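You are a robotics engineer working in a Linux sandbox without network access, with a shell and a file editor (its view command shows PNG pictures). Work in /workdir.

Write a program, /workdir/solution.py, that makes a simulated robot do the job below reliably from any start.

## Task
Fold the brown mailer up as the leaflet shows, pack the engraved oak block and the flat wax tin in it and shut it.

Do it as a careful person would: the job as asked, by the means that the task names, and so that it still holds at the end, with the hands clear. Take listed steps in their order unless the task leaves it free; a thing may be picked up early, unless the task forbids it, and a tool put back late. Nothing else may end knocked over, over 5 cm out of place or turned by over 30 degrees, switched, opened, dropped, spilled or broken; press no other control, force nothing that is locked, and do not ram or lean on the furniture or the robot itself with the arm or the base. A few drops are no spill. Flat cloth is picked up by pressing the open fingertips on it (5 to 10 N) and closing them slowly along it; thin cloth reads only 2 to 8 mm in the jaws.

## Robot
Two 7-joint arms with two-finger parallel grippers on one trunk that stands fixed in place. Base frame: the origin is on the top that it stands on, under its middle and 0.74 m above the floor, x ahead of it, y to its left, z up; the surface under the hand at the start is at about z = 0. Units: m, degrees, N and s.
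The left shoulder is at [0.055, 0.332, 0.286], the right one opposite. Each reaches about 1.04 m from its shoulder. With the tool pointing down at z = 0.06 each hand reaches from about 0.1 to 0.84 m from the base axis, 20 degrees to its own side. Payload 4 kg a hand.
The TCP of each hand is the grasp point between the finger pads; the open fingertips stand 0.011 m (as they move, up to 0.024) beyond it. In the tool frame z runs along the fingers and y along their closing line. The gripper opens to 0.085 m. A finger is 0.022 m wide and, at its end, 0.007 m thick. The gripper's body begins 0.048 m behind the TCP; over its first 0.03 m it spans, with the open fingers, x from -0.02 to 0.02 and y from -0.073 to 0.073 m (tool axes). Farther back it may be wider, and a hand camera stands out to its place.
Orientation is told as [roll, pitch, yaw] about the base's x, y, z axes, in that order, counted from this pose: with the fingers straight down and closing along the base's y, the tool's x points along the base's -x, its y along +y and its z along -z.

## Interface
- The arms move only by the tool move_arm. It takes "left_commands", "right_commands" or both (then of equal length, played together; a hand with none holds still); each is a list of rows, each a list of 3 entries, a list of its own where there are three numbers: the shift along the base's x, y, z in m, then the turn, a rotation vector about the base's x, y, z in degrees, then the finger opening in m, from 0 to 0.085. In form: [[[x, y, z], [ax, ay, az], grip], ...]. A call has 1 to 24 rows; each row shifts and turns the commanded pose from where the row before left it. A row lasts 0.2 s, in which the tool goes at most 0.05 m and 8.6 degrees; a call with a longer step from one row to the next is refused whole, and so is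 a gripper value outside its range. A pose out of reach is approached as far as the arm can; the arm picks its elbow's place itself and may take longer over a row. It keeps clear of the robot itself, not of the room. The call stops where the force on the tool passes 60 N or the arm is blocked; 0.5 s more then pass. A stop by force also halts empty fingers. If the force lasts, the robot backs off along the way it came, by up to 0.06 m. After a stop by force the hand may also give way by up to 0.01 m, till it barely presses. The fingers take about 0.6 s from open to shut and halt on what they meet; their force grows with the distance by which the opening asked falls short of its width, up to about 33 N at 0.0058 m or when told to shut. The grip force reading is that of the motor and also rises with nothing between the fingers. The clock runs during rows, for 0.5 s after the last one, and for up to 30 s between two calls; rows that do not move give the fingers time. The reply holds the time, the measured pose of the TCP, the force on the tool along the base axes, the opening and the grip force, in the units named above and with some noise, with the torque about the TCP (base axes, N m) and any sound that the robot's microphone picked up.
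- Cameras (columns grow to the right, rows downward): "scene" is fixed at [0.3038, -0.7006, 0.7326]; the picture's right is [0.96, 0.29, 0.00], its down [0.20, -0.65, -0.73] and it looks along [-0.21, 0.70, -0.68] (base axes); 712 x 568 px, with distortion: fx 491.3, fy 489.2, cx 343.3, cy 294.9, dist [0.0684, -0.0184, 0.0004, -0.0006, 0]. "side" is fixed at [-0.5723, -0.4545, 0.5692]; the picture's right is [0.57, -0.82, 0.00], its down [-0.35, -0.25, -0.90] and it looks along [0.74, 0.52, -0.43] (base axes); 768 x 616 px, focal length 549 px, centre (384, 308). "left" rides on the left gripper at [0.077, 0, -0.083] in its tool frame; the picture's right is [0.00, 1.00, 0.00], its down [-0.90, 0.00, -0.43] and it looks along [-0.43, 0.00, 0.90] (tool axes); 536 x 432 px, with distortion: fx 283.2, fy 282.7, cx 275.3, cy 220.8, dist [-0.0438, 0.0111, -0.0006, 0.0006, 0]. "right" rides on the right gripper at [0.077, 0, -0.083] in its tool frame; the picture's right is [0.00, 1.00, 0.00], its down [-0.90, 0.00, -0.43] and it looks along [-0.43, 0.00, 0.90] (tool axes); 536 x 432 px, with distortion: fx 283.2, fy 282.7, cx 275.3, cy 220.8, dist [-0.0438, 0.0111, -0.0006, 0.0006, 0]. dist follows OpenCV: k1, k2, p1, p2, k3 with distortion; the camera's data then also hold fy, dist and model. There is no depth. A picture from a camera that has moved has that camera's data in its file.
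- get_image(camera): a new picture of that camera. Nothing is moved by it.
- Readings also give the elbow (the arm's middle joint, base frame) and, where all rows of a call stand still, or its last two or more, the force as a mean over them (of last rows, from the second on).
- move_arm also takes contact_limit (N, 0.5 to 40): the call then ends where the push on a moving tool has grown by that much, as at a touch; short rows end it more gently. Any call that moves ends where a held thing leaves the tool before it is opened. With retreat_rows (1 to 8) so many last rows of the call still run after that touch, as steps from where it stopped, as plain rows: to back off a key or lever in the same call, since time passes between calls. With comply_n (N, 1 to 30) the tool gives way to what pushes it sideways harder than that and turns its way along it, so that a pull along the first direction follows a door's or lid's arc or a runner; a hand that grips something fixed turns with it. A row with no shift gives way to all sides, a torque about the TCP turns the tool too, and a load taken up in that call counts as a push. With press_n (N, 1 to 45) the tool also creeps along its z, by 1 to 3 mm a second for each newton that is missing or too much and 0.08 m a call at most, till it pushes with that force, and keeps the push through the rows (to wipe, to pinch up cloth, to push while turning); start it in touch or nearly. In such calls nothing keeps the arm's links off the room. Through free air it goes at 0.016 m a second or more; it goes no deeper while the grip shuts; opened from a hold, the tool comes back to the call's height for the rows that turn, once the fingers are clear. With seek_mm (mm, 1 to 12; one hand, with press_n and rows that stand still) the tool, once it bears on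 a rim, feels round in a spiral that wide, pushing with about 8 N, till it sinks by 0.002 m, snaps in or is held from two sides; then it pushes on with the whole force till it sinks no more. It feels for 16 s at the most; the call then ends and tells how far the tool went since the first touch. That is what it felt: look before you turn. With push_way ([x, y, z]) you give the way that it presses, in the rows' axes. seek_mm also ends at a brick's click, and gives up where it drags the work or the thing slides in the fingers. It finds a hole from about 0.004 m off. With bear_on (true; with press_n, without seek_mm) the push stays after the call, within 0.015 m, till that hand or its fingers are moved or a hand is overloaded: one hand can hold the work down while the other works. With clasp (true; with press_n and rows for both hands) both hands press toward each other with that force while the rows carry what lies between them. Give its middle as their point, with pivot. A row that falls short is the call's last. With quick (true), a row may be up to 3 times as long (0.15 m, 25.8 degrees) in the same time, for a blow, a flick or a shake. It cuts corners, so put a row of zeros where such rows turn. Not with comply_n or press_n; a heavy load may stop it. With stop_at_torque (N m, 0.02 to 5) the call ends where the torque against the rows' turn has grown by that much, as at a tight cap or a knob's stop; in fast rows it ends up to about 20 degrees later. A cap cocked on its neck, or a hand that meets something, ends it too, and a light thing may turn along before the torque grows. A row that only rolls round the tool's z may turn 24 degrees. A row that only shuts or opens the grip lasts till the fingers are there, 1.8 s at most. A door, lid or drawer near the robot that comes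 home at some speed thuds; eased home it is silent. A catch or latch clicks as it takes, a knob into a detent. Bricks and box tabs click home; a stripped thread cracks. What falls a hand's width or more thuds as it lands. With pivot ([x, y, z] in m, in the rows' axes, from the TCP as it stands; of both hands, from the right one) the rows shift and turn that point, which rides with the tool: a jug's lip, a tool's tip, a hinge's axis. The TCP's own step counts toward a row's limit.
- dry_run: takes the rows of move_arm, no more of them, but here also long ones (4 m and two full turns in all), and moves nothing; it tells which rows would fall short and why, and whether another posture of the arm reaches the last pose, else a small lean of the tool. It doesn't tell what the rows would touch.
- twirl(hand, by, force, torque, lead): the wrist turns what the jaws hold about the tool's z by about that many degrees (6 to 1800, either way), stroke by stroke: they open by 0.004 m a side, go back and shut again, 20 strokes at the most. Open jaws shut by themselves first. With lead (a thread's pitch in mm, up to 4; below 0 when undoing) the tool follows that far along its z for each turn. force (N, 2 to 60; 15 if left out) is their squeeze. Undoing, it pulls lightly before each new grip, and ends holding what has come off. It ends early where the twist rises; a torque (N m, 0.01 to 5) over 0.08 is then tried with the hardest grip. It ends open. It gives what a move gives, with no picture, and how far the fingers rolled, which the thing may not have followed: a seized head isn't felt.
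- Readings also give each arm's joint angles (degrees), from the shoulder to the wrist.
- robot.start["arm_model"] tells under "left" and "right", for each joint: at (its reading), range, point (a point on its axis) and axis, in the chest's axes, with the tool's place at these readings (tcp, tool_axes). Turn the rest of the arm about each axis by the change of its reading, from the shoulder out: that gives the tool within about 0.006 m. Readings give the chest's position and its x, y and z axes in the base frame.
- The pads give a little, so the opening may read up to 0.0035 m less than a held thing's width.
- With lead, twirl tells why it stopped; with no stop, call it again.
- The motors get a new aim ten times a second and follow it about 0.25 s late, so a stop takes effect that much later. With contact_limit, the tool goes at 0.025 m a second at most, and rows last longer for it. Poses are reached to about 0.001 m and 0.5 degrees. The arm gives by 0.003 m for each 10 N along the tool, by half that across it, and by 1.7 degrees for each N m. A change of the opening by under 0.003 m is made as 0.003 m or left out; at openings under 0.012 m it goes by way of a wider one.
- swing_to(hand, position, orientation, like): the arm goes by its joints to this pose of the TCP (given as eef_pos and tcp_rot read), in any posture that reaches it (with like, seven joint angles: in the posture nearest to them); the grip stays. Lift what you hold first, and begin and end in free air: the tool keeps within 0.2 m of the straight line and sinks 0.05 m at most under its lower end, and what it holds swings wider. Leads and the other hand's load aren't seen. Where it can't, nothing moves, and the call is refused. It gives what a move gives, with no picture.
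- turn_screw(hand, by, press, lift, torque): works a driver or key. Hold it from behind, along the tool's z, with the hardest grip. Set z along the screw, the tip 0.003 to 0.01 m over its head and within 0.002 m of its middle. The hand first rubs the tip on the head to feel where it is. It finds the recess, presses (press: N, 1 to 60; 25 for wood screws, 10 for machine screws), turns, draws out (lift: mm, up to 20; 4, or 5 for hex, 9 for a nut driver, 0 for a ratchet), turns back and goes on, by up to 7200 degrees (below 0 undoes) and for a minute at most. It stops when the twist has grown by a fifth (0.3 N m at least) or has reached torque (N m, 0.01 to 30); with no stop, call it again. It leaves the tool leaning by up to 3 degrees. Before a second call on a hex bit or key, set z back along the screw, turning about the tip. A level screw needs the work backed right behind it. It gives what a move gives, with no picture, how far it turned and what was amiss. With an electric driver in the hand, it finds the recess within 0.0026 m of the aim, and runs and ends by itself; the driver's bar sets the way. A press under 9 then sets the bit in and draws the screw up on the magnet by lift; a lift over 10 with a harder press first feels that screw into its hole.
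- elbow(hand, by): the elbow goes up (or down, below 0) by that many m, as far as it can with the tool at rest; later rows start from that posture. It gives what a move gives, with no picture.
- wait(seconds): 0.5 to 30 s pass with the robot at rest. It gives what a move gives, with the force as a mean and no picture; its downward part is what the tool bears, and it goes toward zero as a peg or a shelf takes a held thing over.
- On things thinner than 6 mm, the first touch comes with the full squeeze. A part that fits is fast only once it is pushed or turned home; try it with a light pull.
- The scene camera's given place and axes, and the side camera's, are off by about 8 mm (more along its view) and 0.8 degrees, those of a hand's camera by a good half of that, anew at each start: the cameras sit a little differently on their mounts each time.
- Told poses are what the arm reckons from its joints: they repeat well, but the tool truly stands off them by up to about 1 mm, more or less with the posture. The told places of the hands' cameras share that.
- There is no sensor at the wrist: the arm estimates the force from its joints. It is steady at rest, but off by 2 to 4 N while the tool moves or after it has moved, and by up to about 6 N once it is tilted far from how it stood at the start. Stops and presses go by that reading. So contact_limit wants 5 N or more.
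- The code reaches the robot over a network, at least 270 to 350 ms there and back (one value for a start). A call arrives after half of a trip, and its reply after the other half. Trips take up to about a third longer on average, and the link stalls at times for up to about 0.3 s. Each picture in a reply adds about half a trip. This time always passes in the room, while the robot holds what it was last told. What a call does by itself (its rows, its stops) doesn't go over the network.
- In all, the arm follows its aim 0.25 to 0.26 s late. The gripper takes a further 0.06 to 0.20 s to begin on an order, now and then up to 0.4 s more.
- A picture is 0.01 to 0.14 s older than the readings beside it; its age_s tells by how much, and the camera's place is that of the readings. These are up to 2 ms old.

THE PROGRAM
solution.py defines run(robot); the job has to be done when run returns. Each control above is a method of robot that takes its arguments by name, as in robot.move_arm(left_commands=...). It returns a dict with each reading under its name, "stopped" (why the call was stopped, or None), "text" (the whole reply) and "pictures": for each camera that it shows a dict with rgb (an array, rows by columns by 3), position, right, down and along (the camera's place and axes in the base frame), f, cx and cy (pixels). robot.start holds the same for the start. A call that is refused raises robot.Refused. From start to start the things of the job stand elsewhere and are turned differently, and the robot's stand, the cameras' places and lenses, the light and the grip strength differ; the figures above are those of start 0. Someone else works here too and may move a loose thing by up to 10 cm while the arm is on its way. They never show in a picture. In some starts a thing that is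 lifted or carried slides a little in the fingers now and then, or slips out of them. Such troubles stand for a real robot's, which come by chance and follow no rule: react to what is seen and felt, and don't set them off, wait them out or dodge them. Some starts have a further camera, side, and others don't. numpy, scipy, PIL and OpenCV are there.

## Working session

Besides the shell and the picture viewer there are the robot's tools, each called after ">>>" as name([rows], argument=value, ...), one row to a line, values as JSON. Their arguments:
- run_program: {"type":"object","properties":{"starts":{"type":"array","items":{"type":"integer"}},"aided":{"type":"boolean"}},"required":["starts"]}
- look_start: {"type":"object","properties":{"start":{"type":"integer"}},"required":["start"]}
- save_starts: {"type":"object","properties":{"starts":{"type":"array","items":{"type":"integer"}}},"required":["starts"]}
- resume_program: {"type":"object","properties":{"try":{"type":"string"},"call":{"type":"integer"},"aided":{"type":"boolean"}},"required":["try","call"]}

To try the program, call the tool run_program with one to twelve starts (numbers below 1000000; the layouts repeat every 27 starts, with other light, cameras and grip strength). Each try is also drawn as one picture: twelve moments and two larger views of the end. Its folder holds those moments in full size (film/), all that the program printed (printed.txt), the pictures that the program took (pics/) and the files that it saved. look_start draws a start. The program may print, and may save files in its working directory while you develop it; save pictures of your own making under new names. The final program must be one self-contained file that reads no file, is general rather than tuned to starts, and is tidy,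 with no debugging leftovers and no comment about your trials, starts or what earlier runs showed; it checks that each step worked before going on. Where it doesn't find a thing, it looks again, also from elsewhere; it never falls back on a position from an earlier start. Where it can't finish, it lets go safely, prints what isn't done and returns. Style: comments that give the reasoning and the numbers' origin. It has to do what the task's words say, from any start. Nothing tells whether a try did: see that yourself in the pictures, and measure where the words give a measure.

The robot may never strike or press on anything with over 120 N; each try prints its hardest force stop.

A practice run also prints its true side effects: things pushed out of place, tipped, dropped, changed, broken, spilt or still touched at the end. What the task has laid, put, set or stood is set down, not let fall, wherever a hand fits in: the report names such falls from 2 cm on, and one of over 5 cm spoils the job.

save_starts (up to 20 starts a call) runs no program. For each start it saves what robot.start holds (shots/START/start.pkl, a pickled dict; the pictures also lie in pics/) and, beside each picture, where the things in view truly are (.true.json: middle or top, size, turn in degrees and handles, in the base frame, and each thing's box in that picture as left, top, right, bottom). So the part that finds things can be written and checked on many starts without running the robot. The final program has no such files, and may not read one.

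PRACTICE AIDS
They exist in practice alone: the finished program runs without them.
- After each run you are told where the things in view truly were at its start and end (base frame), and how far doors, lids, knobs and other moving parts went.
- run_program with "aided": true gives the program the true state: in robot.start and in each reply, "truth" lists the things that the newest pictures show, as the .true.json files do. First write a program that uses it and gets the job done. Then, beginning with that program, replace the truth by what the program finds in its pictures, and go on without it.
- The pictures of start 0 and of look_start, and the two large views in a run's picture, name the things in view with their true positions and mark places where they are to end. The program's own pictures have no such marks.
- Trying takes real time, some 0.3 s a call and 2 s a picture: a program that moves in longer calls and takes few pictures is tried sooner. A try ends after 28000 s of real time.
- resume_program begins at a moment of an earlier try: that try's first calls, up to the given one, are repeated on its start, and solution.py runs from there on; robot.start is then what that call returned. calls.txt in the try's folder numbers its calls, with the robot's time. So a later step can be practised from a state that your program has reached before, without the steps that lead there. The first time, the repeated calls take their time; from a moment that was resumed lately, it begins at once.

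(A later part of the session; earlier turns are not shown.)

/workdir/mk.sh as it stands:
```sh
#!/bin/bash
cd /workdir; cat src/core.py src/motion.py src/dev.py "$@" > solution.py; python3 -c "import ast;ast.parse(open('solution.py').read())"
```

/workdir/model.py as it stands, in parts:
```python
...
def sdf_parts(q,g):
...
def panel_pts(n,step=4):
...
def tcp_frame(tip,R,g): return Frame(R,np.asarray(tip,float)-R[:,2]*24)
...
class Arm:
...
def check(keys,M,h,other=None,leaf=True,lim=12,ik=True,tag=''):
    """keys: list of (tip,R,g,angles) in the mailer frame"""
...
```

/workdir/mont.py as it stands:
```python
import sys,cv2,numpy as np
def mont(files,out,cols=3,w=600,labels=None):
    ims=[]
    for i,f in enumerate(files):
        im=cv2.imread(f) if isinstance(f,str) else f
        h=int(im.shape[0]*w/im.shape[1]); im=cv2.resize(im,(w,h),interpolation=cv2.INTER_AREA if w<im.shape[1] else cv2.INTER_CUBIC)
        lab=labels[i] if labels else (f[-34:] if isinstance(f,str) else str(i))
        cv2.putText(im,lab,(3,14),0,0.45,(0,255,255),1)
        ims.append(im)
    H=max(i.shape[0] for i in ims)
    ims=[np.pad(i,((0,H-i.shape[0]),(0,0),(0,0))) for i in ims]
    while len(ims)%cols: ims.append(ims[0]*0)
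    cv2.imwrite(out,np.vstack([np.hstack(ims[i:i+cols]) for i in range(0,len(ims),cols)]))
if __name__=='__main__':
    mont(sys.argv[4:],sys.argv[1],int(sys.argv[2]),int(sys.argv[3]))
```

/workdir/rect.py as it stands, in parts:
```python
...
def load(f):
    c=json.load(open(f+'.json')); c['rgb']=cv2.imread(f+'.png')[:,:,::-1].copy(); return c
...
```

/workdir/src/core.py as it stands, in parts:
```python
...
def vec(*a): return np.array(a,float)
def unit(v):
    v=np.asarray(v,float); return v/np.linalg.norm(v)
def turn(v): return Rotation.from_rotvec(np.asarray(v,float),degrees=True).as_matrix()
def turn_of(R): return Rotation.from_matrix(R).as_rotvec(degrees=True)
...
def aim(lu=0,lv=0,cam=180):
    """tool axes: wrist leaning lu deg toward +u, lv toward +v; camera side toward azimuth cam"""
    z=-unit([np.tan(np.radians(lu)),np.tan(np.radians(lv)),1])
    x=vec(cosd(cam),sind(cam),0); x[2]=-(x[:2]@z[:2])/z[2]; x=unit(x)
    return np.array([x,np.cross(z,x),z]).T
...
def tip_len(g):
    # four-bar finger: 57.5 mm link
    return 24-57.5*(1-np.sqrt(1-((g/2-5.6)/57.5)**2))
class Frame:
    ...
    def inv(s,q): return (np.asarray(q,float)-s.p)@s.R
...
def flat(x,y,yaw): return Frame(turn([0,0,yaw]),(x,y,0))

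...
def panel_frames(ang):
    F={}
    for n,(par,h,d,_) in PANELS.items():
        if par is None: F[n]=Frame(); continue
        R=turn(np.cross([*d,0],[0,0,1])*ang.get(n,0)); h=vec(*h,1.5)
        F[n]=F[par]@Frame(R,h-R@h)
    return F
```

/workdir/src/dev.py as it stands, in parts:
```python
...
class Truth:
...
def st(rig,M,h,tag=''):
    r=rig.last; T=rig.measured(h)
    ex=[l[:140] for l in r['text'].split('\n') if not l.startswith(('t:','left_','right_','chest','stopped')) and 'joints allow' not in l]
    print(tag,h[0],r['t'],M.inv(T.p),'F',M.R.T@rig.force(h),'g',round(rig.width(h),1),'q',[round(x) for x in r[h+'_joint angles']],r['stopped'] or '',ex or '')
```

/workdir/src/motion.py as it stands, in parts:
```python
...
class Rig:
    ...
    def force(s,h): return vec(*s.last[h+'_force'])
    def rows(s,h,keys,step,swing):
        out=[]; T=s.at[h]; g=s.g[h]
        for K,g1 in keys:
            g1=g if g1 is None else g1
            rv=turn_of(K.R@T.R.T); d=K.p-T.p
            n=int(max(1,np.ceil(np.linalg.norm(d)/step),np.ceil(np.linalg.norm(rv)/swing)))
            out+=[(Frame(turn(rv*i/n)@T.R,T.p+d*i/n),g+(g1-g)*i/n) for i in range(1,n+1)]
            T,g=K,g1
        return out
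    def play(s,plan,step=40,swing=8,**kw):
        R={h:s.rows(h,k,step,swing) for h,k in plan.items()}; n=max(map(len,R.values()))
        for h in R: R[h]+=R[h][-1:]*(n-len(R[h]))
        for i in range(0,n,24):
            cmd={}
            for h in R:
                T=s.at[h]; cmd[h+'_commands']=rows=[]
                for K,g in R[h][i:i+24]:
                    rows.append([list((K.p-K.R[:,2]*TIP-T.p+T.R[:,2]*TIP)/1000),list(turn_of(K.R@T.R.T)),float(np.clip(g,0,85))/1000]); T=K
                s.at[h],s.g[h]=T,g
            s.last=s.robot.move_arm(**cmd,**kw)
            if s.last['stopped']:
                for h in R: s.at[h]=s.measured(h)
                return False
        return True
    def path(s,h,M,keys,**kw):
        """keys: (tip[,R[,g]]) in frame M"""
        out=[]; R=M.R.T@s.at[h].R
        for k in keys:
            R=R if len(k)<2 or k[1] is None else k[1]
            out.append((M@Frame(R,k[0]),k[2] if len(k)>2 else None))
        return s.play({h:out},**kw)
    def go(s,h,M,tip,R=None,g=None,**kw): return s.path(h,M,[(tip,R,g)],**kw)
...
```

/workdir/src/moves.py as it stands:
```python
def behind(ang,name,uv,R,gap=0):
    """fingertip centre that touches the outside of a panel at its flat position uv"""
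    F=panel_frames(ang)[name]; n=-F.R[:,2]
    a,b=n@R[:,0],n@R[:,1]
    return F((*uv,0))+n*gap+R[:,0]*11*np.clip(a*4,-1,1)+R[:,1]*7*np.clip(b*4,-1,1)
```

```bash
cd /workdir; for r in 007_start18 008_start18 009_start18 010_start18 016_start0; do echo == $r; cut -c1-200 runs/$r/printed.txt | grep -v '^$' | head -24; done
```

```text
== 007_start18
 l 18.1 [35.2 75.6 19.7] F [-0.9 -0.7  0.9] g 0.0  
 l 21.4 [ 45.1 -10.8  20.4] F [-1.2  1.1  0.8] g 0.0  
 l 23.2 [ 45.7 -10.5   7.2] F [ 1.8 -0.   3. ] g 0.0 STOP 
 l 24.2 [ 45.6 -10.5   6.5] F [ 0.3  2.2 15.8] g 0.0  
 r 25.2 [-144.7  -19.7   -0.3] F [ 0.3 -0.6  1.1] g 0.0  
 r 27.1 [-139.5  -20.6   -0.1] F [-5.6 -1.   0.4] g 0.0  
 r 28.7 [-139.1  -20.3    6. ] F [-6.3 -0.2 -1.9] g 0.0  
TRUTH  ([0.213, 0.086, 0.003], -98.0, 1) {'back wall': 1.2, 'front wall': 1.8}
 r 30.8 [-137.   -20.3   15.3] F [-8.1 -0.6 -1.7] g 0.0  
TRUTH  ([0.214, 0.086, 0.005], -98.0, 3) {'back wall': 3.5, 'front wall': 3.2}
 r 32.9 [-123.8  -20.5   15.3] F [-14.1  -1.6  -1.1] g 0.0  
TRUTH  ([0.227, 0.085, 0.004], -97.0, 2) {'front wall': 6.6, 'back wall': 2.2, 'right outer wall': 0.6, 'left outer wall': 0.6}
 r 34.7 [-129.9  -20.    15.7] F [ 0.2  1.2 -0.8] g 0.0  
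TRUTH  ([0.226, 0.085, 0.002], -98.0, 0) {}
 r 37.1 [-74.7 -20.5  30.5] F [-0.8 -0.  -2.7] g 0.0  
TRUTH  ([0.226, 0.085, 0.002], -98.0, 0) {}
 r 39.2 [-140.2  -19.9   30.3] F [-0.4  0.2 -0.6] g 0.0  
TRUTH  ([0.226, 0.085, 0.002], -98.0, 0) {}
TRUTH  ([0.226, 0.085, 0.002], -98.0, 0) {}
== 008_start18
 l 18.1 [35.2 75.6 19.7] F [-0.9 -0.7  0.9] g 0.0  
 l 21.5 [ -4.6 -10.2  19.4] F [-0.7  1.9  0.7] g 0.0  
 l 23.2 [-5.1 -9.9  9.1] F [ 2.  -1.5  2.7] g 0.0 STOP 
 l 24.2 [ -5.1 -10.    8.4] F [-0.1  1.4 15.9] g 0.0  
 r 25.2 [-144.7  -19.8   -0.3] F [ 0.3 -0.6  1.1] g 0.0  
 r 27.1 [-139.5  -20.4   -0.1] F [-5.8 -1.2  0.4] g 0.0  
 r 29.9 [-128.1  -19.3   32.4] F [-0.1 -0.3 -0.6] g 0.0  
TRUTH  ([0.213, 0.086, 0.002], -98.0, 0) {}
 r 32.2 [-117.5  -20.1   45.6] F [-0.9  0.5 -2.4] g 0.0  
TRUTH  ([0.213, 0.086, 0.002], -98.0, 0) {}
 r 34.1 [-97.  -19.7  43.3] F [-0.7  0.7 -0.7] g 0.0  
TRUTH  ([0.213, 0.086, 0.002], -98.0, 0) {}
 r 35.9 [-150.   -19.8   43.1] F [ 0.7 -0.3 -0.4] g 0.0  
TRUTH  ([0.213, 0.086, 0.002], -98.0, 0) {}
TRUTH  ([0.213, 0.086, 0.002], -98.0, 0) {}
== 009_start18
 l 18.1 [35.2 75.6 19.7] F [-0.9 -0.7  0.9] g 0.0  
 l 21.5 [ -4.8 -10.3  19.2] F [-0.5  1.7  0.7] g 0.0  
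 l 23.2 [ -5.1 -10.2   9.2] F [ 1.9 -0.8  2.9] g 0.0 STOP 
 l 24.2 [ -5.1 -10.1   8.2] F [-0.4  3.5 21.8] g 0.0  
 r 25.2 [-144.7  -19.7   -0.3] F [ 0.3 -0.6  1. ] g 0.0  
 r 27.1 [-139.4  -19.9    0.2] F [-8.3  0.7 -0.4] g 0.0  
 r 28.3 [-139.4  -19.7    3.5] F [-5.9  0.8 -1.9] g 0.0  
TRUTH  ([0.213, 0.086, 0.002], -98.0, 0) {'front wall': 3.1}
 r 30.1 [-139.   -19.7    7.6] F [-6.   0.5 -3. ] g 0.0  
TRUTH  ([0.213, 0.086, 0.002], -98.0, 0) {'front wall': 6.7}
 r 31.8 [-138.   -20.3   12.3] F [-7.1  0.9 -3.8] g 0.0  
TRUTH  ([0.213, 0.086, 0.002], -98.0, 0) {'front wall': 10.3}
 r 33.5 [-137.   -20.7   15.9] F [-7.6 -0.4 -3.5] g 0.0  
TRUTH  ([0.213, 0.086, 0.002], -98.0, 0) {'front wall': 12.1}
 r 35.2 [-131.6  -20.4   22. ] F [-0.5  1.1 -0.8] g 0.0  
TRUTH  ([0.213, 0.086, 0.002], -98.0, 0) {}
 r 36.9 [-130.1  -20.3   25.2] F [-0.   0.2 -1.7] g 0.0  
TRUTH  ([0.213, 0.086, 0.002], -98.0, 0) {}
 r 38.6 [-128.7  -20.5   29.1] F [-0.5  0.6 -2.2] g 0.0  
TRUTH  ([0.213, 0.086, 0.002], -98.0, 0) {}
 r 40.3 [-125.9  -20.7   33.3] F [-0.6  1.  -2.2] g 0.0  
TRUTH  ([0.213, 0.086, 0.002], -98.0, 0) {}
 r 42.0 [-123.5  -20.5   37. ] F [-0.7  0.7 -1.9] g 0.0  
TRUTH  ([0.213, 0.086, 0.002], -98.0, 0) {}
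== 010_start18
 l 18.1 [35.2 75.6 19.7] F [-0.9 -0.7  0.9] g 0.0  
 l 21.5 [  9.9 -20.5  19.3] F [-0.3  0.4  0.3] g 0.0  
 l 23.2 [  9.7 -20.2   9. ] F [ 0.5 -0.   3.8] g 0.0 STOP 
 l 24.2 [  9.7 -20.1   8.2] F [-1.5  4.5 32.4] g 0.0  
 r 25.3 [-144.8  -20.4   10. ] F [ 0.2 -0.1 -0.1] g 0.0  
 r 28.8 [-95.4 -19.7  21.3] F [-0.1 -0.3 -0.3] g 0.0851  
 r 31.1 [-91.  -20.5  -3.2] F [ 0.2 -0.1 -1.9] g 0.0851 STOP 
0.7041295321733578
 r 33.0 [-82.6 -19.   -3.4] F [-5.  -0.   1.2] g 0.0851  
 r 34.3 [-80.4 -19.6  -0.5] F [-3.5  0.2 -2.5] g 0.0851  
TRUTH  ([0.216, 0.086, 0.002], -98.0, 0) {'front wall': 2.2}
 r 35.9 [-79.9 -19.4   3.4] F [-2.9 -0.6 -3.1] g 0.0851  
TRUTH  ([0.216, 0.086, 0.002], -98.0, 1) {'front wall': 4.2, 'back wall': 0.6}
 r 37.6 [-78.  -19.1   8.5] F [-0.8 -0.1 -2.4] g 0.0851  
TRUTH  ([0.216, 0.086, 0.002], -98.0, 0) {'front wall': 0.6}
 r 39.5 [-106.1  -18.6   38.9] F [-0.4 -1.  -1.4] g 0.0851  
TRUTH  ([0.216, 0.086, 0.002], -98.0, 0) {'front wall': 0.6}
== 016_start0
TRUE slow release (array([202.2, 154.4]), -9, 'z', 0.002, 'tilt', 0) front=65
TRUE held (array([202.2, 154.4]), -9, 'z', 0.002, 'tilt', 0) front=130
TRUE hold 0 (array([202.2, 154.4]), -9, 'z', 0.002, 'tilt', 0) front=71
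TRUE held (array([202.2, 154.4]), -9, 'z', 0.002, 'tilt', 0) front=131
TRUE hold 3 (array([202. , 154.4]), -9, 'z', 0.002, 'tilt', 0) front=76
TRUE held (array([202. , 154.4]), -9, 'z', 0.002, 'tilt', 0) front=131
TRUE hold 0 (array([202. , 154.4]), -9, 'z', 0.002, 'tilt', 0) front=77
TRUE held (array([202. , 154.4]), -9, 'z', 0.002, 'tilt', 0) front=131
TRUE quick (array([202. , 154.4]), -9, 'z', 0.002, 'tilt', 0) front=77
 l 64.8 [ -5.4 -19.6   5.5] F [ 3.4 -1.9 28. ] g 0.0 q [5, 50, -31, 122, 2, 40, -112]  
 l 66.8 [  4.5 -20.   49.4] F [ 0.7 -3.7 -1.8] g 0.0 q [3, 44, -34, 121, 0, 48, -112]  
TRUE holder up (array([202. , 154.4]), -9, 'z', 0.002, 'tilt', 0) front=77
```

```bash
cd /workdir; for r in 011_start18 012_start18 013_start22 014_start22 015_start0; do echo == $r; cut -c1-200 runs/$r/printed.txt | grep  TRU | tail -14; done
```

```text
== 011_start18
TRUTH  ([0.213, 0.087, 0.002], -98.0, 0) {}
TRUTH  ([0.213, 0.086, 0.002], -98.0, 0) {'front wall': 3.2}
TRUTH  ([0.213, 0.086, 0.002], -98.0, 0) {'front wall': 7.1}
TRUTH  ([0.214, 0.086, 0.002], -98.0, 0) {'front wall': 11.8}
TRUTH  ([0.214, 0.086, 0.002], -98.0, 0) {'front wall': 15.9}
TRUTH  ([0.214, 0.086, 0.002], -98.0, 0) {'front wall': 20.5}
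TRUTH  ([0.214, 0.086, 0.002], -98.0, 0) {'front wall': 25.3}
TRUTH  ([0.214, 0.086, 0.002], -98.0, 0) {'front wall': 30.1}
TRUTH  ([0.214, 0.086, 0.002], -98.0, 0) {'front wall': 34.7}
TRUTH  ([0.216, 0.086, 0.002], -98.0, 0) {'front wall': 14.0, 'right outer wall': 0.7}
TRUTH  ([0.216, 0.086, 0.002], -98.0, 0) {'front wall': 14.0, 'right outer wall': 0.7}
== 012_start18
TRUTH held ([0.216, 0.086, 0.002], -98.0, 0) {'front wall': 40.9, 'right outer wall': 0.7}
TRUTH free ([0.216, 0.086, 0.002], -98.0, 0) {'front wall': 14.7, 'right outer wall': 0.7}
TRUTH held ([0.216, 0.086, 0.002], -98.0, 0) {'front wall': 57.4, 'right outer wall': 0.7}
TRUTH free ([0.216, 0.086, 0.002], -98.0, 0) {'front wall': 27.3, 'right outer wall': 0.7}
TRUTH held ([0.216, 0.086, 0.002], -98.0, 0) {'front wall': 89.4, 'right outer wall': 0.7}
TRUTH free ([0.216, 0.086, 0.002], -98.0, 0) {'front wall': 50.2, 'right outer wall': 0.7}
TRUTH held ([0.216, 0.086, 0.002], -98.0, 0) {'front wall': 103.6, 'right outer wall': 0.7}
TRUTH free ([0.216, 0.086, 0.002], -98.0, 0) {'front wall': 65.2, 'right outer wall': 0.7}
TRUTH held ([0.216, 0.086, 0.002], -98.0, 0) {'front wall': 118.7, 'right outer wall': 0.7}
TRUTH free ([0.216, 0.086, 0.002], -98.0, 0) {'front wall': 79.9, 'right outer wall': 0.7}
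TRUTH held ([0.216, 0.086, 0.002], -98.0, 0) {'front wall': 130.6}
TRUTH free ([0.216, 0.086, 0.002], -98.0, 0) {'front wall': 94.8}
TRUTH  ([0.216, 0.086, 0.002], -98.0, 0) {'front wall': 94.7}
TRUTH  ([0.216, 0.085, 0.002], -98.0, 0) {'front wall': 94.7}
== 013_start22
TRUTH  ([0.141, 0.12, 0.002], 96.0, 0) {}
TRUTH  ([0.146, 0.121, 0.002], 96.0, 0) {}
TRUTH  ([0.159, 0.123, 0.002], 96.0, 0) {}
TRUTH  ([0.177, 0.125, 0.002], 96.0, 0) {}
TRUTH  ([0.195, 0.128, 0.002], 96.0, 0) {}
TRUTH  ([0.197, 0.123, 0.002], 94.0, 0) {}
TRUTH  ([0.197, 0.122, 0.002], 94.0, 0) {}
== 014_start22
== 015_start0
TRUE  (array([201.3, 154.9]), -9, 'z', 0.002, 'tilt', 0) 
TRUE start (array([201.4, 154.8]), -9, 'z', 0.002, 'tilt', 0) 
TRUE 45 (array([202. , 154.4]), -9, 'z', 0.002, 'tilt', 0) front=32
TRUE 130 (array([202.2, 154.4]), -9, 'z', 0.002, 'tilt', 0) front=128
TRUE free (array([202.2, 154.4]), -9, 'z', 0.002, 'tilt', 0) front=66
TRUE pinched (array([210.8, 155.4]), -8, 'z', 0.002, 'tilt', 0) front=27
TRUE moved (array([181.4, 118.6]), -1, 'z', 0.002, 'tilt', 0) front=40
TRUE held (array([166.6, 112.8]), -1, 'z', 0.002, 'tilt', 0) front=45
TRUE  (array([166.6, 113.2]), -1, 'z', 0.002, 'tilt', 0) front=45
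```

```bash
cd /workdir; cat e3.py; for r in 017_start0 017_start18; do echo == $r; cut -c1-200 runs/$r/printed.txt | tail -22; done
```

```text
def run(robot):
    r=Rig(robot); T=Truth(r); M=T.take(robot.start['truth'],pr=False)
    v0=-30; R=aim(0,0,180)
    r.play({'right':r.transit_keys('right',M@Frame(R,(-150,v0,290)),0),'left':r.transit_keys('left',Frame(aim(0,0,90),(330,300,290)),0)})
    M=T('start','right',pr=False)
    r.transit('left',M,(35,v0+10,25),aim(30,12,90)); r.go('left',M,(35,v0+10,12))
    r.press('left',M,(35,v0+10,6),12)
    M=T('start','right',pr=False)
    r.go('right',M,(-148,v0,12)); r.go('right',M,(-146,v0,-1.2),step=5)
    K=[((-132.5,v0,-1.2),)]
    for a in range(5,61,5):
        rad=np.interp(a,[0,25,45,90],[60,58,63,67]); z=1.5+67*sind(a)-np.interp(a,[0,25,45],[2.7,8,15])
        K.append(((-61.4-11-rad*cosd(a)-1.5*sind(a),v0,z),))
    r.path('right',M,K,step=5)
    def arc(a): return ((behind({'front':a},'front',(-61.4-52,v0),R) if a>90 else (-61.4-12.5-67*cosd(a),v0,min(53,67*sind(a)-14))),)
    out=[]; cur=60
    for goal,hold in ((60,6),(90,0),(90,6),(120,0),(120,2),(120,8),(140,0),(140,8),(155,8),(170,8)):
        r.path('right',M,[arc(a) for a in list(np.arange(cur,goal,12))+[goal]],step=14)
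        if hold: robot.wait(seconds=hold)
        T('','right',pr=False); a=T.ang['front']; f=np.linalg.norm(r.force('right'))
        cur=max(20,goal*.4)
        r.path('right',M,[arc(a) for a in list(np.arange(goal,cur,-15))+[cur]],step=25)
        T('','right',pr=False); out.append(f"{a:.0f}/{hold}s/{f:.1f}N>{T.ang['front']:.0f}")
    robot.wait(seconds=20); T('','right',pr=False)
    print(' '.join(out),'later',T.ang['front'])
== 017_start0
47/6s/18.0N>19 88/0s/3.7N>44 88/6s/2.6N>50 117/0s/3.3N>61 118/2s/3.4N>67 118/8s/2.9N>70 136/0s/6.2N>76 137/8s/7.0N>82 149/8s/18.2N>89 161/8s/26.0N>96 later 96.2
== 017_start18
47/6s/20.8N>13 87/0s/4.2N>44 87/6s/4.1N>50 117/0s/4.5N>60 116/2s/3.9N>66 117/8s/4.1N>69 136/0s/6.7N>75 136/8s/5.7N>81 150/8s/18.7N>89 161/8s/17.5N>96 later 96.3
```

```bash
cd /workdir; ls runs/017_start0 runs/017_start0/film runs/017_start0/pics | head -60; python3 - <<'E'
import json,glob
for f in sorted(glob.glob('runs/017_start0/pics/*.true.json'))[-8:]:
    d=json.load(open(f)); print(f[-22:],[(x['name'][13:],x['now']) for x in d['things'] if 'now' in x and abs(x['now'])>1])
E
```

```text
runs/017_start0:
calls.txt
film
film.png
pics
printed.txt
solution.py

runs/017_start0/film:
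00_0s.png
01_16s.png
02_30s.png
03_36s.png
04_49s.png
05_61s.png
06_79s.png
07_92s.png
08_108s.png
09_117s.png
10_132s.png
11_158s.png

runs/017_start0/pics:
000_left.json
000_left.png
000_right.json
000_right.png
000_scene.json
000_scene.png
000_side.json
000_side.png
002_right.json
002_right.png
008_right.json
008_right.png
017_right.json
017_right.png
019_right.json
019_right.png
022_right.json
022_right.png
024_right.json
024_right.png
029_right.json
029_right.png
031_right.json
031_right.png
034_right.json
034_right.png
036_right.json
036_right.png
040_right.json
040_right.png
043_right.json
043_right.png
047_right.json
047_right.png
049_right.json
049_right.png
052_right.json
```

View /workdir/runs/017_start0/film.png

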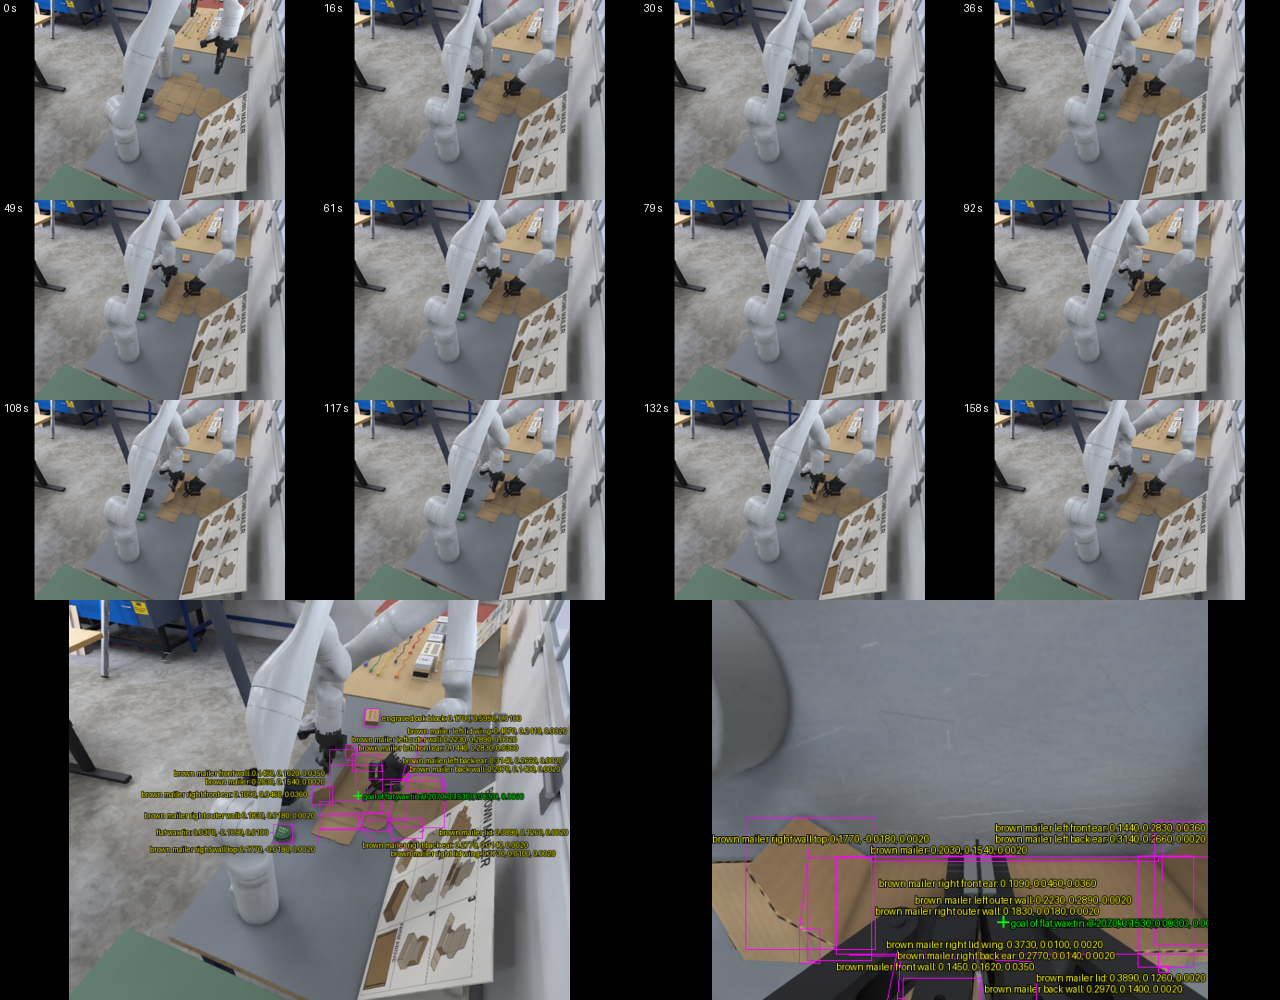

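```bash
cd /workdir; tail -8 runs/024_start0/calls.txt | cut -c1-150; cat > e2.py <<'E'
def run(robot):
    r=Rig(robot); T=Truth(r); M=flat(159.4,135.8,24); h='left'
    R=aim(35,0,0); r.at[h]=M@Frame(R,behind({'back':135},'back',(61.4+52,0),R))
    for a in (145,155,165,172):
        r.go(h,M,behind({'back':a},'back',(61.4+52,0),R),R,step=4); st(r,M,h); st(r,M,'right'); T(str(a),'scene')
        if T.ang['back']>152: break
    robot.wait(seconds=5); T('held','scene')
    K=[(behind({'back':a},'back',(61.4+52,0),R),) for a in range(150,70,-10)]
    r.path(h,M,K+[((120,0,45),),((170,0,45),)],step=15); robot.wait(seconds=1); T('free','scene'); T('free',h)
E
./mk.sh src/moves.py e2.py
```

```text
65 123.1 s move_arm
66 123.5 s get_image
67 125.7 s move_arm
68 130.5 s wait
69 130.9 s get_image
70 134.4 s move_arm
71 136.4 s wait
72 136.8 s get_image
```

>>> resume_program(try="024_start0", call=67, aided=true)

```text
start 0: the program ran to its end; ended at 148 s after 14 calls; force stops 0; side effects: sample mailer is still touched; picture: runs/025_start0/film.png
truly, at the start (base frame, m): brown mailer middle [0.201, 0.155, 0.002], turned -99.0 degrees; engraved oak block middle [0.17, 0.595, 0.01], turned 96.0 degrees; brown mailer inside top [0.205, 0.154, 0.003], turned -99.0 degrees; flat wax tin middle [0.037, -0.109, 0.01], turned -10.0 degrees; brown mailer right lid wing middle [0.37, 0.01, 0.002], turned to 0.0 degrees (shut 90.0, open 0.0); brown mailer lid middle [0.388, 0.126, 0.002], turned to -0.0 degrees (shut 90.0, open 0.0); brown mailer right back ear middle [0.274, 0.014, 0.002], turned to 0.0 degrees (shut 90.0, open 0.0); brown mailer back wall middle [0.296, 0.14, 0.002], turned to -0.0 degrees (shut 90.0, open 0.0); brown mailer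 tuck flap middle [0.476, 0.112, 0.002], turned to -0.0 degrees (shut 90.0, open 0.0); brown mailer left lid wing middle [0.406, 0.241, 0.002], turned to 0.0 degrees (shut 90.0, open 0.0); brown mailer right outer wall middle [0.18, 0.019, 0.002], turned to 0.0 degrees (shut 90.0, open 0.0); brown mailer right wall top middle [0.175, -0.017, 0.002], turned to 0.0 degrees (shut 90.0, open 0.0); brown mailer left back ear middle [0.314, 0.266, 0.002], turned to 0.0 degrees (shut 90.0, open 0.0); brown mailer right inner wall middle [0.169, -0.053, 0.002], turned to 0.0 degrees (shut 90.0, open 0.0); mailer leaflet middle [0.431, -0.262, 0.133], turned -95.0 degrees; brown mailer left outer wall middle [0.223, 0.29, 0.002], turned to 0.0 degrees (shut 90.0, open 0.0)
truly, at the end (base frame, m): brown mailer middle [0.154, 0.135, 0.002], turned -66.0 degrees; engraved oak block middle [0.17, 0.595, 0.01], turned 96.0 degrees; brown mailer inside top [0.158, 0.136, 0.003], turned -66.0 degrees; flat wax tin middle [0.037, -0.109, 0.01], turned -10.0 degrees; brown mailer front wall middle [0.09, 0.107, 0.034], turned to 75.6 degrees (shut 90.0, open 0.0); brown mailer back wall middle [0.212, 0.16, 0.035], turned to 87.6 degrees (shut 90.0, open 0.0); brown mailer lid middle [0.252, 0.177, 0.111], turned to -42.1 degrees (shut 90.0, open 0.0); brown mailer tuck flap middle [0.31, 0.203, 0.175], turned to -1.2 degrees (shut 90.0, open 0.0); brown mailer right front ear middle [0.142, -0.01, 0.033], turned to 0.0 degrees (shut 90.0, open 0.0); brown mailer left front ear middle [0.04, 0.224, 0.033], turned to 0.0 degrees (shut 90.0, open 0.0); brown mailer right outer wall middle [0.209, 0.009, 0.002], turned to 0.1 degrees (shut 90.0, open 0.0); brown mailer left outer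 wall middle [0.099, 0.26, 0.002], turned to 0.3 degrees (shut 90.0, open 0.0); brown mailer left lid wing middle [0.205, 0.285, 0.112], turned to 0.1 degrees (shut 90.0, open 0.0); brown mailer right lid wing middle [0.299, 0.07, 0.112], turned to 0.1 degrees (shut 90.0, open 0.0); brown mailer right back ear middle [0.277, 0.057, 0.033], turned to -41.4 degrees (shut 90.0, open 0.0); brown mailer left back ear middle [0.18, 0.278, 0.033], turned to -41.4 degrees (shut 90.0, open 0.0)
truly, parts that move: brown mailer right lid wing turns from 90 (shut) to 0 (open) degrees: 0 at the start, 0 to 0.1 on the way, 0.1 at the end; brown mailer lid turns from 90 (shut) to 0 (open) degrees: -0 at the start, -81.4 to 32.5 on the way, -42.1 at the end; brown mailer right back ear turns from 90 (shut) to 0 (open) degrees: 0 at the start, -74.3 to 0.1 on the way, -41.4 at the end; brown mailer back wall turns from 90 (shut) to 0 (open) degrees: -0 at the start, -0 to 160 on the way, 87.6 at the end; brown mailer tuck flap turns from 90 (shut) to 0 (open) degrees: -0 at the start, -1.3 to 1.4 on the way, -1.2 at the end; brown mailer left lid wing turns from 90 (shut) to 0 (open) degrees: 0 at the start, 0 to 0.1 on the way, 0.1 at the end; brown mailer right outer wall turns from 90 (shut) to 0 (open) degrees: 0 at the start, 0 to 0.1 on the way, 0.1 at the end; brown mailer right wall top turns from 90 (shut) to 0 (open) degrees: 0 at the start, 0 to 0 on the way, -0 at the end
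 l 127.3 [27.2 -1.5 34.8] F [12.3 -1.   4.9] g 0.0 q [18, 38, -2, 132, -34, 42, -12]  
 r 127.3 [-25.3   1.    4.3] F [-4.4 -6.  19.4] g 0.0 q [81, 41, -7, 108, 24, 29, 97]  
TRUE 145 (array([156. , 134.8]), 24, 'z', 0.002, 'tilt', 0) back=136 bearL=-4 bearR=-4 front=76 lid=-49 tuck=-1
 l 129.4 [18.6 -2.4 31.7] F [17.3 -0.2  7.4] g 0.0 q [19, 38, -3, 133, -36, 40, -11]  
 r 129.4 [-26.6   1.    4.3] F [-5.9 -5.5 19.7] g 0.0 q [81, 41, -7, 108, 24, 29, 97]  
TRUE 155 (array([154.6, 134.6]), 24, 'z', 0.002, 'tilt', 0) back=144 bearL=-20 bearR=-20 front=76 lid=-61 tuck=-1
 l 131.6 [14.8 -2.7 28.8] F [18.8  0.3 20.4] g 0.0 q [19, 38, -4, 134, -37, 38, -11]  
 r 131.6 [-26.6   1.    4.3] F [-5.8 -5.3 19.8] g 0.0 q [81, 41, -7, 108, 24, 29, 97]  
TRUE 165 (array([154.6, 134.6]), 24, 'z', 0.002, 'tilt', 0) back=148 bearL=-32 bearR=-32 front=76 lid=-67 tuck=-1
 l 133.5 [11.9 -2.6 23.3] F [16.9 -1.1 18.9] g 0.0 q [19, 39, -4, 134, -38, 37, -10]  
 r 133.5 [-26.7   1.1   4.3] F [-6.2 -5.  19.9] g 0.0 q [81, 41, -7, 108, 24, 29, 97]  
TRUE 172 (array([154.6, 134.6]), 24, 'z', 0.002, 'tilt', 0) back=159 bearL=-70 bearR=-70 front=76 lid=-80 tuck=-1
TRUE held (array([154.4, 134.4]), 24, 'z', 0.002, 'tilt', 0) back=160 bearL=-74 bearR=-74 front=76 lid=-81 tuck=-1
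TRUE free (array([154.4, 134.6]), 24, 'z', 0.002, 'tilt', 0) back=88 bearL=-41 bearR=-41 front=76 lid=-42 tuck=-1
TRUE free (array([154.4, 134.6]), 24, 'z', 0.002, 'tilt', 0) back=88 bearL=-41 bearR=-41 front=76 lid=-42 tuck=-1
```

```bash
cd /workdir; ls runs/025_start0/pics | tail -6; python3 mont.py v/a.png 2 640 runs/025_start0/pics/*_scene.png 2>/dev/null; f=$(ls runs/025_start0/pics/*_scene.png | tail -2); python3 - <<'E'
import cv2,glob,numpy as np
f=sorted(glob.glob('/workdir/runs/025_start0/pics/*_scene.png'))[-2:]
cv2.imwrite('/workdir/v/a.png',np.hstack([cv2.resize(cv2.imread(x)[130:390,280:600],None,fx=2,fy=2,interpolation=cv2.INTER_CUBIC) for x in f]))
E
```

```text
100_scene.json
100_scene.png
103_scene.json
103_scene.png
104_left.json
104_left.png
```

View /workdir/v/a.png

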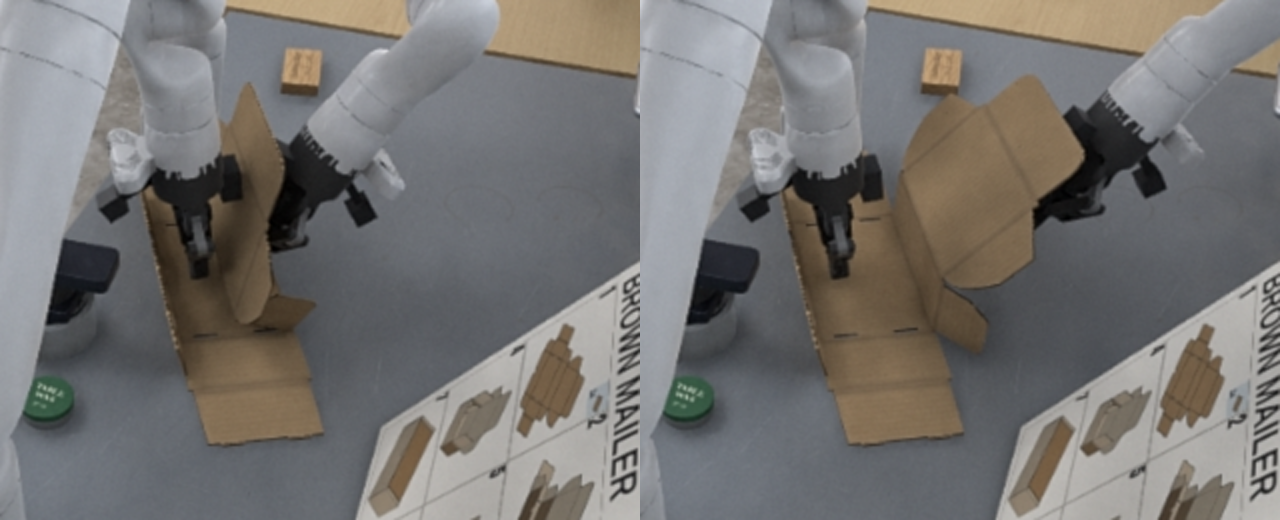

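```bash
cd /workdir; cat > t2.py <<'E'
from model import *
exec(open('src/moves.py').read())
print(Arm('left').rng.T)
M=flat(220,-40,0); A0=dict(front=90,back=88,lid=-42,bearL=-41,bearR=-41)
H=((-61.4,-65,4),aim(0,0,-90),3)
check([(*H,A0)],M,'right')
K=[]
for a in(0,30,60,90,115,140):
    A=dict(A0,fearL=a); R=aim(0,0,0); K.append((behind(A,'fearL',(-61.4-30,144),R),R,0,A))
check(K,M,'left',H,tag='front ear')
K=[]
for a,lu,lv in((-41,0,40),(-20,0,40),(0,0,40),(30,0,35),(60,0,25),(90,0,15),(115,0,8),(140,0,5)):
    A=dict(A0,fearL=82,bearL=a); R=aim(lu,lv,90); K.append((behind(A,'bearL',(61.4+28,146),R),R,0,A))
check(K,M,'left',H,tag='back ear')
E
python3 t2.py; python3 - <<'E'
import json,numpy as np
for s in range(27):
    T={}
    for c in('scene','side','left','right'):
        try: T.update({x['name']:x for x in json.load(open(f'/workdir/shots/{s}/pics/000_{c}.true.json'))['things']})
        except: pass
    f=lambda n:(tuple(int(v*1000) for v in T[n]['centre'][:2]),int(T[n]['yaw'])) if n in T else None
    print(s,'M',f('brown mailer'),'L',f('mailer leaflet'),'B',f('engraved oak block'),'T',f('flat wax tin')[0] if f('flat wax tin') else None)
E
```

```text
[[-175. -126. -175.    2. -175. -117. -175.]
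 [ 175.  126.  175.  145.  175.  117.  175.]]
==  right
[-61 -65   4] W251 66 30 -0 144 0 6 -156 | pad/front -0, spr/front 0, pad/base 1
== front ear left
[-74 144  32] W255 69 24 -0 143 0 13 -69 | fol/fearL 0, spr/fearL 4
[-52 146  32] W261 63 24 -1 142 1 14 -65 | fol/fearL -2, kn/fearL 6
[-35 130  32] W282 62 25 -1 138 1 17 -63 | fol/fearL -3, spr/fearL 5
[-17 108  32] W308 61 27 -1 133 1 20 -62 | fol/fearL -5, spr/fearL 2
[-10  90  32] W328 61 28 -0 130 0 22 -62 | fol/fearL -3, spr/fearL 4
[-21  74  32] W336 65 29 0 128 -0 23 -64 | fol/fearL -3, spr/fearL 3, drv/other 23
== back ear left
[101 125  35] W262 5 41 -1 142 -99 40 4 | pad/bearL -8, spr/wingL 4
[ 87 135  36] W247 5 41 0 144 -101 41 8 | fol/bearL -6, spr/wingL 11
[ 71 147  29] W231 -31 56 -48 145 -168 9 78 ERR 2 1 | fol/bearL -6
[ 48 150  24] W210 -24 51 -46 145 -174 7 76 ERR 8 4 | fol/bearL -1
[ 30 134  26] W217 -1 37 -37 145 -174 6 56 ERR 7 3 | fol/bearL 1, drv/wingL 11
[ 16 112  28] W254 28 29 -21 142 -173 1 37 | pad/bearL 0, spr/bearL 6, fol/fearL 6
[13 93 29] W298 44 28 -12 135 -175 -11 31 | fol/bearL 0, fol/fearL 3, kn/bearL 6
[25 77 30] W331 48 30 -9 129 -175 -18 30 | fol/bearL -1, kn/bearL 4, coup/back 10, coup/lid 10, coup/wingL 10
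0 M ((201, 155), -99) L ((431, -262), -95) B ((170, 595), 96) T (37, -109)
1 M ((137, 46), -87) L ((437, -311), -93) B ((353, 367), -67) T (255, -182)
2 M ((188, 133), -83) L ((432, -220), -98) B ((115, 637), -56) T (150, -185)
3 M ((196, -142), 109) L None B ((207, -478), -158) T (50, 234)
4 M ((210, 180), 66) L ((-107, 618), 82) B ((70, -149), -175) T (140, 617)
5 M ((173, -80), 88) L None B ((209, -435), -59) T (84, 156)
6 M ((116, 157), -90) L ((428, -216), -95) B ((272, 565), -87) T (156, -213)
7 M ((126, -115), -87) L ((382, -574), -96) B ((62, 181), 60) T (195, -444)
8 M ((201, 117), -117) L None B ((173, 425), -132) T (242, -147)
9 M ((169, 159), -77) L ((441, -226), -96) B ((145, 552), 86) T (121, -228)
10 M ((205, -94), 63) L None B ((194, -449), -10) T (151, 205)
11 M ((145, -119), -105) L ((392, -576), -96) B ((335, 81), 127) T (59, -544)
12 M ((195, 127), -113) L ((441, -326), -96) B ((276, 426), 70) T (243, -129)
13 M ((171, 139), 103) L None B ((59, -208), 34) T (314, 508)
14 M ((142, 146), 73) L None B ((201, -122), 110) T (51, 610)
15 M ((207, -83), 102) L None B ((185, -560), -154) T (36, 155)
16 M ((153, 132), -76) L ((433, -311), -96) B ((171, 568), -43) T (23, -103)
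17 M ((173, 111), -82) L None B ((262, 386), -89) T (156, -222)
18 M ((213, 86), -98) L ((430, -322), -99) B ((358, 300), 38) T (78, -214)
19 M ((200, 126), -65) L None B ((181, 427), 92) T (140, -210)
20 M ((110, 161), -91) L ((405, -270), -97) B ((249, 489), -36) T (119, -151)
21 M ((120, -135), 87) L None B ((221, -455), -53) T (212, 301)
22 M ((141, 120), 96) L None B ((15, -143), 27) T (287, 480)
23 M ((160, 144), 108) L None B ((54, -176), 43) T (232, 455)
24 M ((176, 87), -103) L None B ((175, 400), -37) T (221, -133)
25 M ((147, 160), -91) L ((431, -317), -92) B ((190, 494), -43) T (101, -225)
26 M ((191, 86), -106) L None B ((192, 543), 77) T (205, -330)
```

```bash
cd /workdir; cat >> model.py <<'E'
def touch(ang,name,uv,R,g=0,z=None):
    """tip at which the hand just touches the outside of the panel near uv"""
    F=panel_frames(ang)[name]; n=-F.R[:,2]; p=F((*uv,0))+n*30; P=F(panel_pts(name,2))
    if z is not None: p[2]=z
    for i in range(12):
        d=np.min(list(sdf_parts(tcp_frame(p,R,g).inv(P),g).values()))-1.5; p=p-n*d*.9
    return p
MI=np.diag([1,-1,1.])
def mir(k):
    tip,R,g,A=k; A={(n[:-1]+{'L':'R','R':'L'}[n[-1]] if n[-1] in 'LR' else n):a for n,a in A.items()}
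    return (MI@np.asarray(tip,float),MI@R@MI,g,A)
E
cat > t2.py <<'E'
from model import *
M=flat(200,54,0); A0=dict(front=90,back=88,lid=-42,bearL=-41,bearR=-41)
H=mir(((-61.4,-45,4),aim(0,0,-90),3,A0))
check([H],M,'left')
K=[]
for a,lu,lv,c in((0,0,0,30),(30,0,0,30),(60,0,3,30),(90,0,6,30),(115,0,9,30),(140,0,12,30)):
    A=dict(A0,fearL=a); R=aim(lu,lv,c); K.append((touch(A,'fearL',(-61.4-30,144),R),R,0,A))
check([mir(k) for k in K],M,'right',H,tag='front ear')
K=[]
for a,lu,lv,c in((-41,0,40,120),(-20,4,40,115),(0,8,38,110),(30,14,33,100),(60,15,28,90),(90,12,20,90),(115,8,15,90),(140,5,12,90)):
    A=dict(A0,fearL=82,bearL=a); R=aim(lu,lv,c); K.append((touch(A,'bearL',(61.4+28,142),R),R,0,A))
check([mir(k) for k in K],M,'right',H,tag='back ear')
E
python3 t2.py | tail -19
```

```text
==  left
[-61  45   4] W249 71 30 -0 144 0 6 -161 | pad/front -0, spr/front 0, pad/base 1
== front ear right
[ -78 -144   32] W260 75 24 -0 142 0 14 -105 | fol/fearR 0, kn/fearR 7
[ -54 -147   32] W264 69 24 -1 141 1 14 -101 | fol/fearR 0, kn/fearR 7
[ -30 -133   32] W270 62 25 -3 140 0 12 -95 | fol/fearR 0, spr/fearR 6
[ -17 -116   32] W274 58 26 -6 139 -2 10 -91 | fol/fearR 1, spr/fearR 5
[-15 -96  32] W278 56 26 -8 139 -5 7 -88 | fol/fearR -0, spr/fearR 5
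[-23 -75  32] W276 56 27 -10 139 -8 4 -87 | pad/fearR 0, spr/fearR 2, kn/front 12, base/other 36
== back ear right
[ 120 -105   27] W268 13 42 -1 140 73 -40 160 | hand/leaflet -14, base/wingR -10, spr/bearR -0, fol/bearR 7
[  98 -132   28] W259 9 42 1 142 81 -41 163 | hand/leaflet -1, fol/bearR 0, spr/bearR 8, spr/wingR 10
[  77 -142   29] W257 8 41 0 142 88 -39 161 | fol/bearR -0
[  51 -142   30] W268 13 38 -0 140 100 -35 151 | fol/bearR -0
[  32 -132   31] W270 21 35 -1 140 103 -31 147 | pad/bearR 0, base/wingR 6
[  20 -112   31] W282 36 31 1 138 110 -25 124 | drv/wingR -7, pad/bearR 0, spr/bearR 6
[ 18 -95  31] W294 47 29 3 136 119 -20 105 | fol/bearR 0, drv/wingR 1, spr/bearR 4, coup/back 9, fol/fearR 10, coup/lid 11
[ 23 -78  31] W312 56 29 7 133 129 -19 88 | fol/bearR 1, coup/bearR 4, drv/wingR 4, drv/lid 5, coup/back 6
```

```bash
cd /workdir; python3 - <<'E'
s=open('src/motion.py').read()
a=s.index("    def rows(s,h"); b=s.index("        for i in range(0,n,24):")
s=s[:a]+'''    def play(s,plan,step=40,swing=8,**kw):
        """plan: hand -> [(Frame, opening)]; the hands reach their keys together"""
        R={h:[] for h in plan}; now={h:(s.at[h],s.g[h]) for h in plan}
        for i in range(max(map(len,plan.values()))):
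            leg={}; n=1
            for h,keys in plan.items():
                (T,g),(K,g1)=now[h],keys[min(i,len(keys)-1)]
                now[h]=K,g if g1 is None else g1
                leg[h]=T,g,turn_of(K.R@T.R.T),K.p-T.p,now[h][1]-g
                n=int(max(n,np.ceil(np.linalg.norm(leg[h][3])/step),np.ceil(np.linalg.norm(leg[h][2])/swing)))
            for h,(T,g,rv,d,dg) in leg.items():
                R[h]+=[(Frame(turn(rv*j/n)@T.R,T.p+d*j/n),g+dg*j/n) for j in range(1,n+1)]
        n=len(R[h])
'''+s[b:]
open('src/motion.py','w').write(s)
E
cat >> src/moves.py <<'E'
MIRROR=np.diag([1,-1,1.])
def sided(s,tip,R):
    """a pose written for the left side, on side s"""
    return Frame(R,tip) if s>0 else Frame(MIRROR@R@MIRROR,MIRROR@vec(*tip))
def wall_key(a,t,i,lu,lv,cam,g,b=38,u=-10):
    """left-side hand pose whose inner finger rides on the inner wall"""
    F=panel_frames(dict(outerL=a,topL=t,innerL=i))['innerL']; R=aim(lu,lv,cam); d=a+t+i
    up=unit(np.cross(R[:,2],[1,0,0])); up*=-np.sign(up[1])
    thick=abs(up@R[:,0])*11+abs(up@R[:,1])*7
    if d<90-lv: at,side,s=66.5,thick+4*abs(up@R[:,1]),66.5-b-7
    elif d<180-lv: at,side,s=b+7,thick,0
    else: at,side,s=b,0,0
    return F((u,177+at,0))-up*(side+g/2)-R[:,2]*(tip_len(g)-24-s),R
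E
cat > t2.py <<'E'
from model import *
exec(open('src/moves.py').read())
M=flat(215,56,0); A0=dict(front=90,back=88,lid=-42,bearL=82,bearR=82,fearL=82,fearR=82)
H=mir(((-61.4,-45,4),aim(0,0,-90),3,A0))
K=[]
for a,t,i,lu,lv,c,g in((12,2,2,18,30,60,0),(25,8,6,16,30,45,0),(40,10,8,14,30,25,0),(55,12,10,10,30,10,0),(72,15,13,6,30,0,0),(90,17,15,3,30,0,15),(91,30,28,3,30,0,40),(91,45,43,3,30,0,55),(91,60,58,3,25,0,46),(91,70,68,3,18,0,38),(91,80,78,0,10,0,26),(91,87,85,0,3,0,17)):
    A=dict(A0,outerL=a,topL=t,innerL=i); K.append((*wall_key(a,t,i,lu,lv,c,g),g,A))
check([mir(k) for k in K],M,'right',H,tag='wall')
E
python3 t2.py | tail -19
```

```text
== wall right
[ -16 -242    8] W230 -50 84 -80 145 76 50 -146 ERR 2 1 | fol/innerR -1
[ -15 -225   48] W224 -47 74 -84 145 67 44 -134 ERR 4 2 | fol/innerR -0
[ -15 -198   79] W226 -42 61 -85 145 58 34 -115 ERR 4 2 | fol/innerR -1
[ -10 -164  101] W227 -36 50 -85 145 55 25 -103 ERR 3 1 | fol/innerR -1
[ -10 -124  113] W230 -27 40 -82 145 61 18 -104 ERR 2 1 | pad/innerR 0
[-10 -91 107] W232 -15 38 -76 145 86 16 -134 ERR 2 1 | pad/innerR 0
[-10 -83  84] W227 -11 54 -83 145 97 34 -145 ERR 3 1 | pad/innerR -0, pad/topR 2, pad/outerR 4, pad/fearR 8
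[-10 -81  58] W220 -8 65 -85 145 102 45 -147 ERR 5 2 | pad/fearR -2, pad/innerR -0, pad/outerR 3, pad/bearR 3
[-10 -82  43] W236 2 49 -65 145 113 28 -161 | pad/fearR -4, pad/innerR -0, pad/outerR -0, pad/bearR 2
[-10 -87  36] W263 27 31 -31 141 114 2 -167 | pad/fearR -3, pad/innerR -0, pad/outerR 2, pad/bearR 2
[-10 -93  32] W286 75 27 22 138 117 -17 -175 | pad/fearR -3, pad/innerR 0, pad/bearR 2, pad/outerR 2, pad/topR 7, spr/fearR 9, spr/innerR 9, spr/topR 9, spr/outerR 10, drv/other 39
[-10 -98  31] W317 105 41 62 133 116 -43 -175 | pad/fearR -3, pad/innerR 0, pad/bearR 2, pad/outerR 2, pad/topR 3, spr/topR 4, spr/innerR 4, spr/fearR 5, spr/outerR 6, spr/bearR 11, drv/other 33
```

```bash
cd /workdir; cat > t2.py <<'E'
from model import *
exec(open('src/moves.py').read())
M=flat(232,66,0); A0=dict(front=90,back=88,lid=-42,bearL=88,bearR=88,fearL=88,fearR=88)
H=mir(((-61.4,-45,4),aim(0,0,-90),3,A0))
K=[]
for a,t,i,lu,lv,c,g in((12,2,2,20,28,75,0),(25,8,6,20,28,55,0),(40,10,8,18,28,35,0),(55,12,10,15,26,15,0),(72,15,13,10,25,0,0),(90,17,15,6,25,0,15),(91,30,28,6,25,0,40),(91,45,43,6,25,0,55),(91,60,58,4,22,0,48),(91,70,68,2,17,0,40),(91,80,78,0,10,0,27),(91,87,85,0,3,0,17)):
    A=dict(A0,outerL=a,topL=t,innerL=i); K.append((*wall_key(a,t,i,lu,lv,c,g,u=0),g,A))
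check([mir(k) for k in K],M,'right',H,tag='wall')
E
python3 t2.py | tail -19; tail -5 runs/025_start0/calls.txt
```

```text
== wall right
[  -7 -242    9] W268 1 41 -0 141 -58 32 -14 | fol/innerR -1, spr/innerR 12
[  -7 -226   49] W272 3 33 -1 140 -50 37 -11 | fol/innerR -0
[  -6 -199   80] W273 8 25 -3 140 -49 39 -3 | fol/innerR -1
[   0 -165  101] W286 16 20 -4 137 -48 38 4 | fol/innerR -1
[   0 -125  113] W289 27 16 -4 137 -51 33 12 | pad/innerR 0
[  0 -92 108] W289 36 17 -3 137 -57 26 12 | pad/innerR 0
[  0 -85  86] W284 37 21 -3 138 -68 23 23 | pad/innerR -1, pad/topR 5, pad/outerR 8
[  0 -82  60] W277 38 26 -3 139 -83 21 39 | pad/innerR -1, pad/outerR 5, pad/bearR 6, pad/fearR 6, pad/topR 11
[  0 -83  43] W278 43 28 -1 139 -89 18 43 | pad/innerR -1, pad/outerR 3, pad/fearR 3, pad/bearR 3, cam/wingR 8
[  0 -88  35] W287 50 28 1 137 -76 14 26 | pad/innerR -0, pad/outerR 4, pad/bearR 4, pad/fearR 4, cam/wingR 11
[  0 -93  32] W308 65 28 13 134 -49 16 -6 | pad/innerR 0, pad/outerR 3, pad/bearR 3, pad/fearR 3, pad/topR 7, spr/innerR 9, spr/topR 9, spr/outerR 11
[  0 -98  31] W339 72 30 18 128 -28 23 -31 | pad/innerR 0, pad/outerR 2, pad/fearR 3, pad/bearR 3, pad/topR 3, spr/topR 4, spr/innerR 4, spr/outerR 6, spr/bearR 10, spr/fearR 10
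77 140.5 s get_image
78 144.8 s move_arm
79 146.7 s wait
80 147.2 s get_image
81 147.8 s get_image
```

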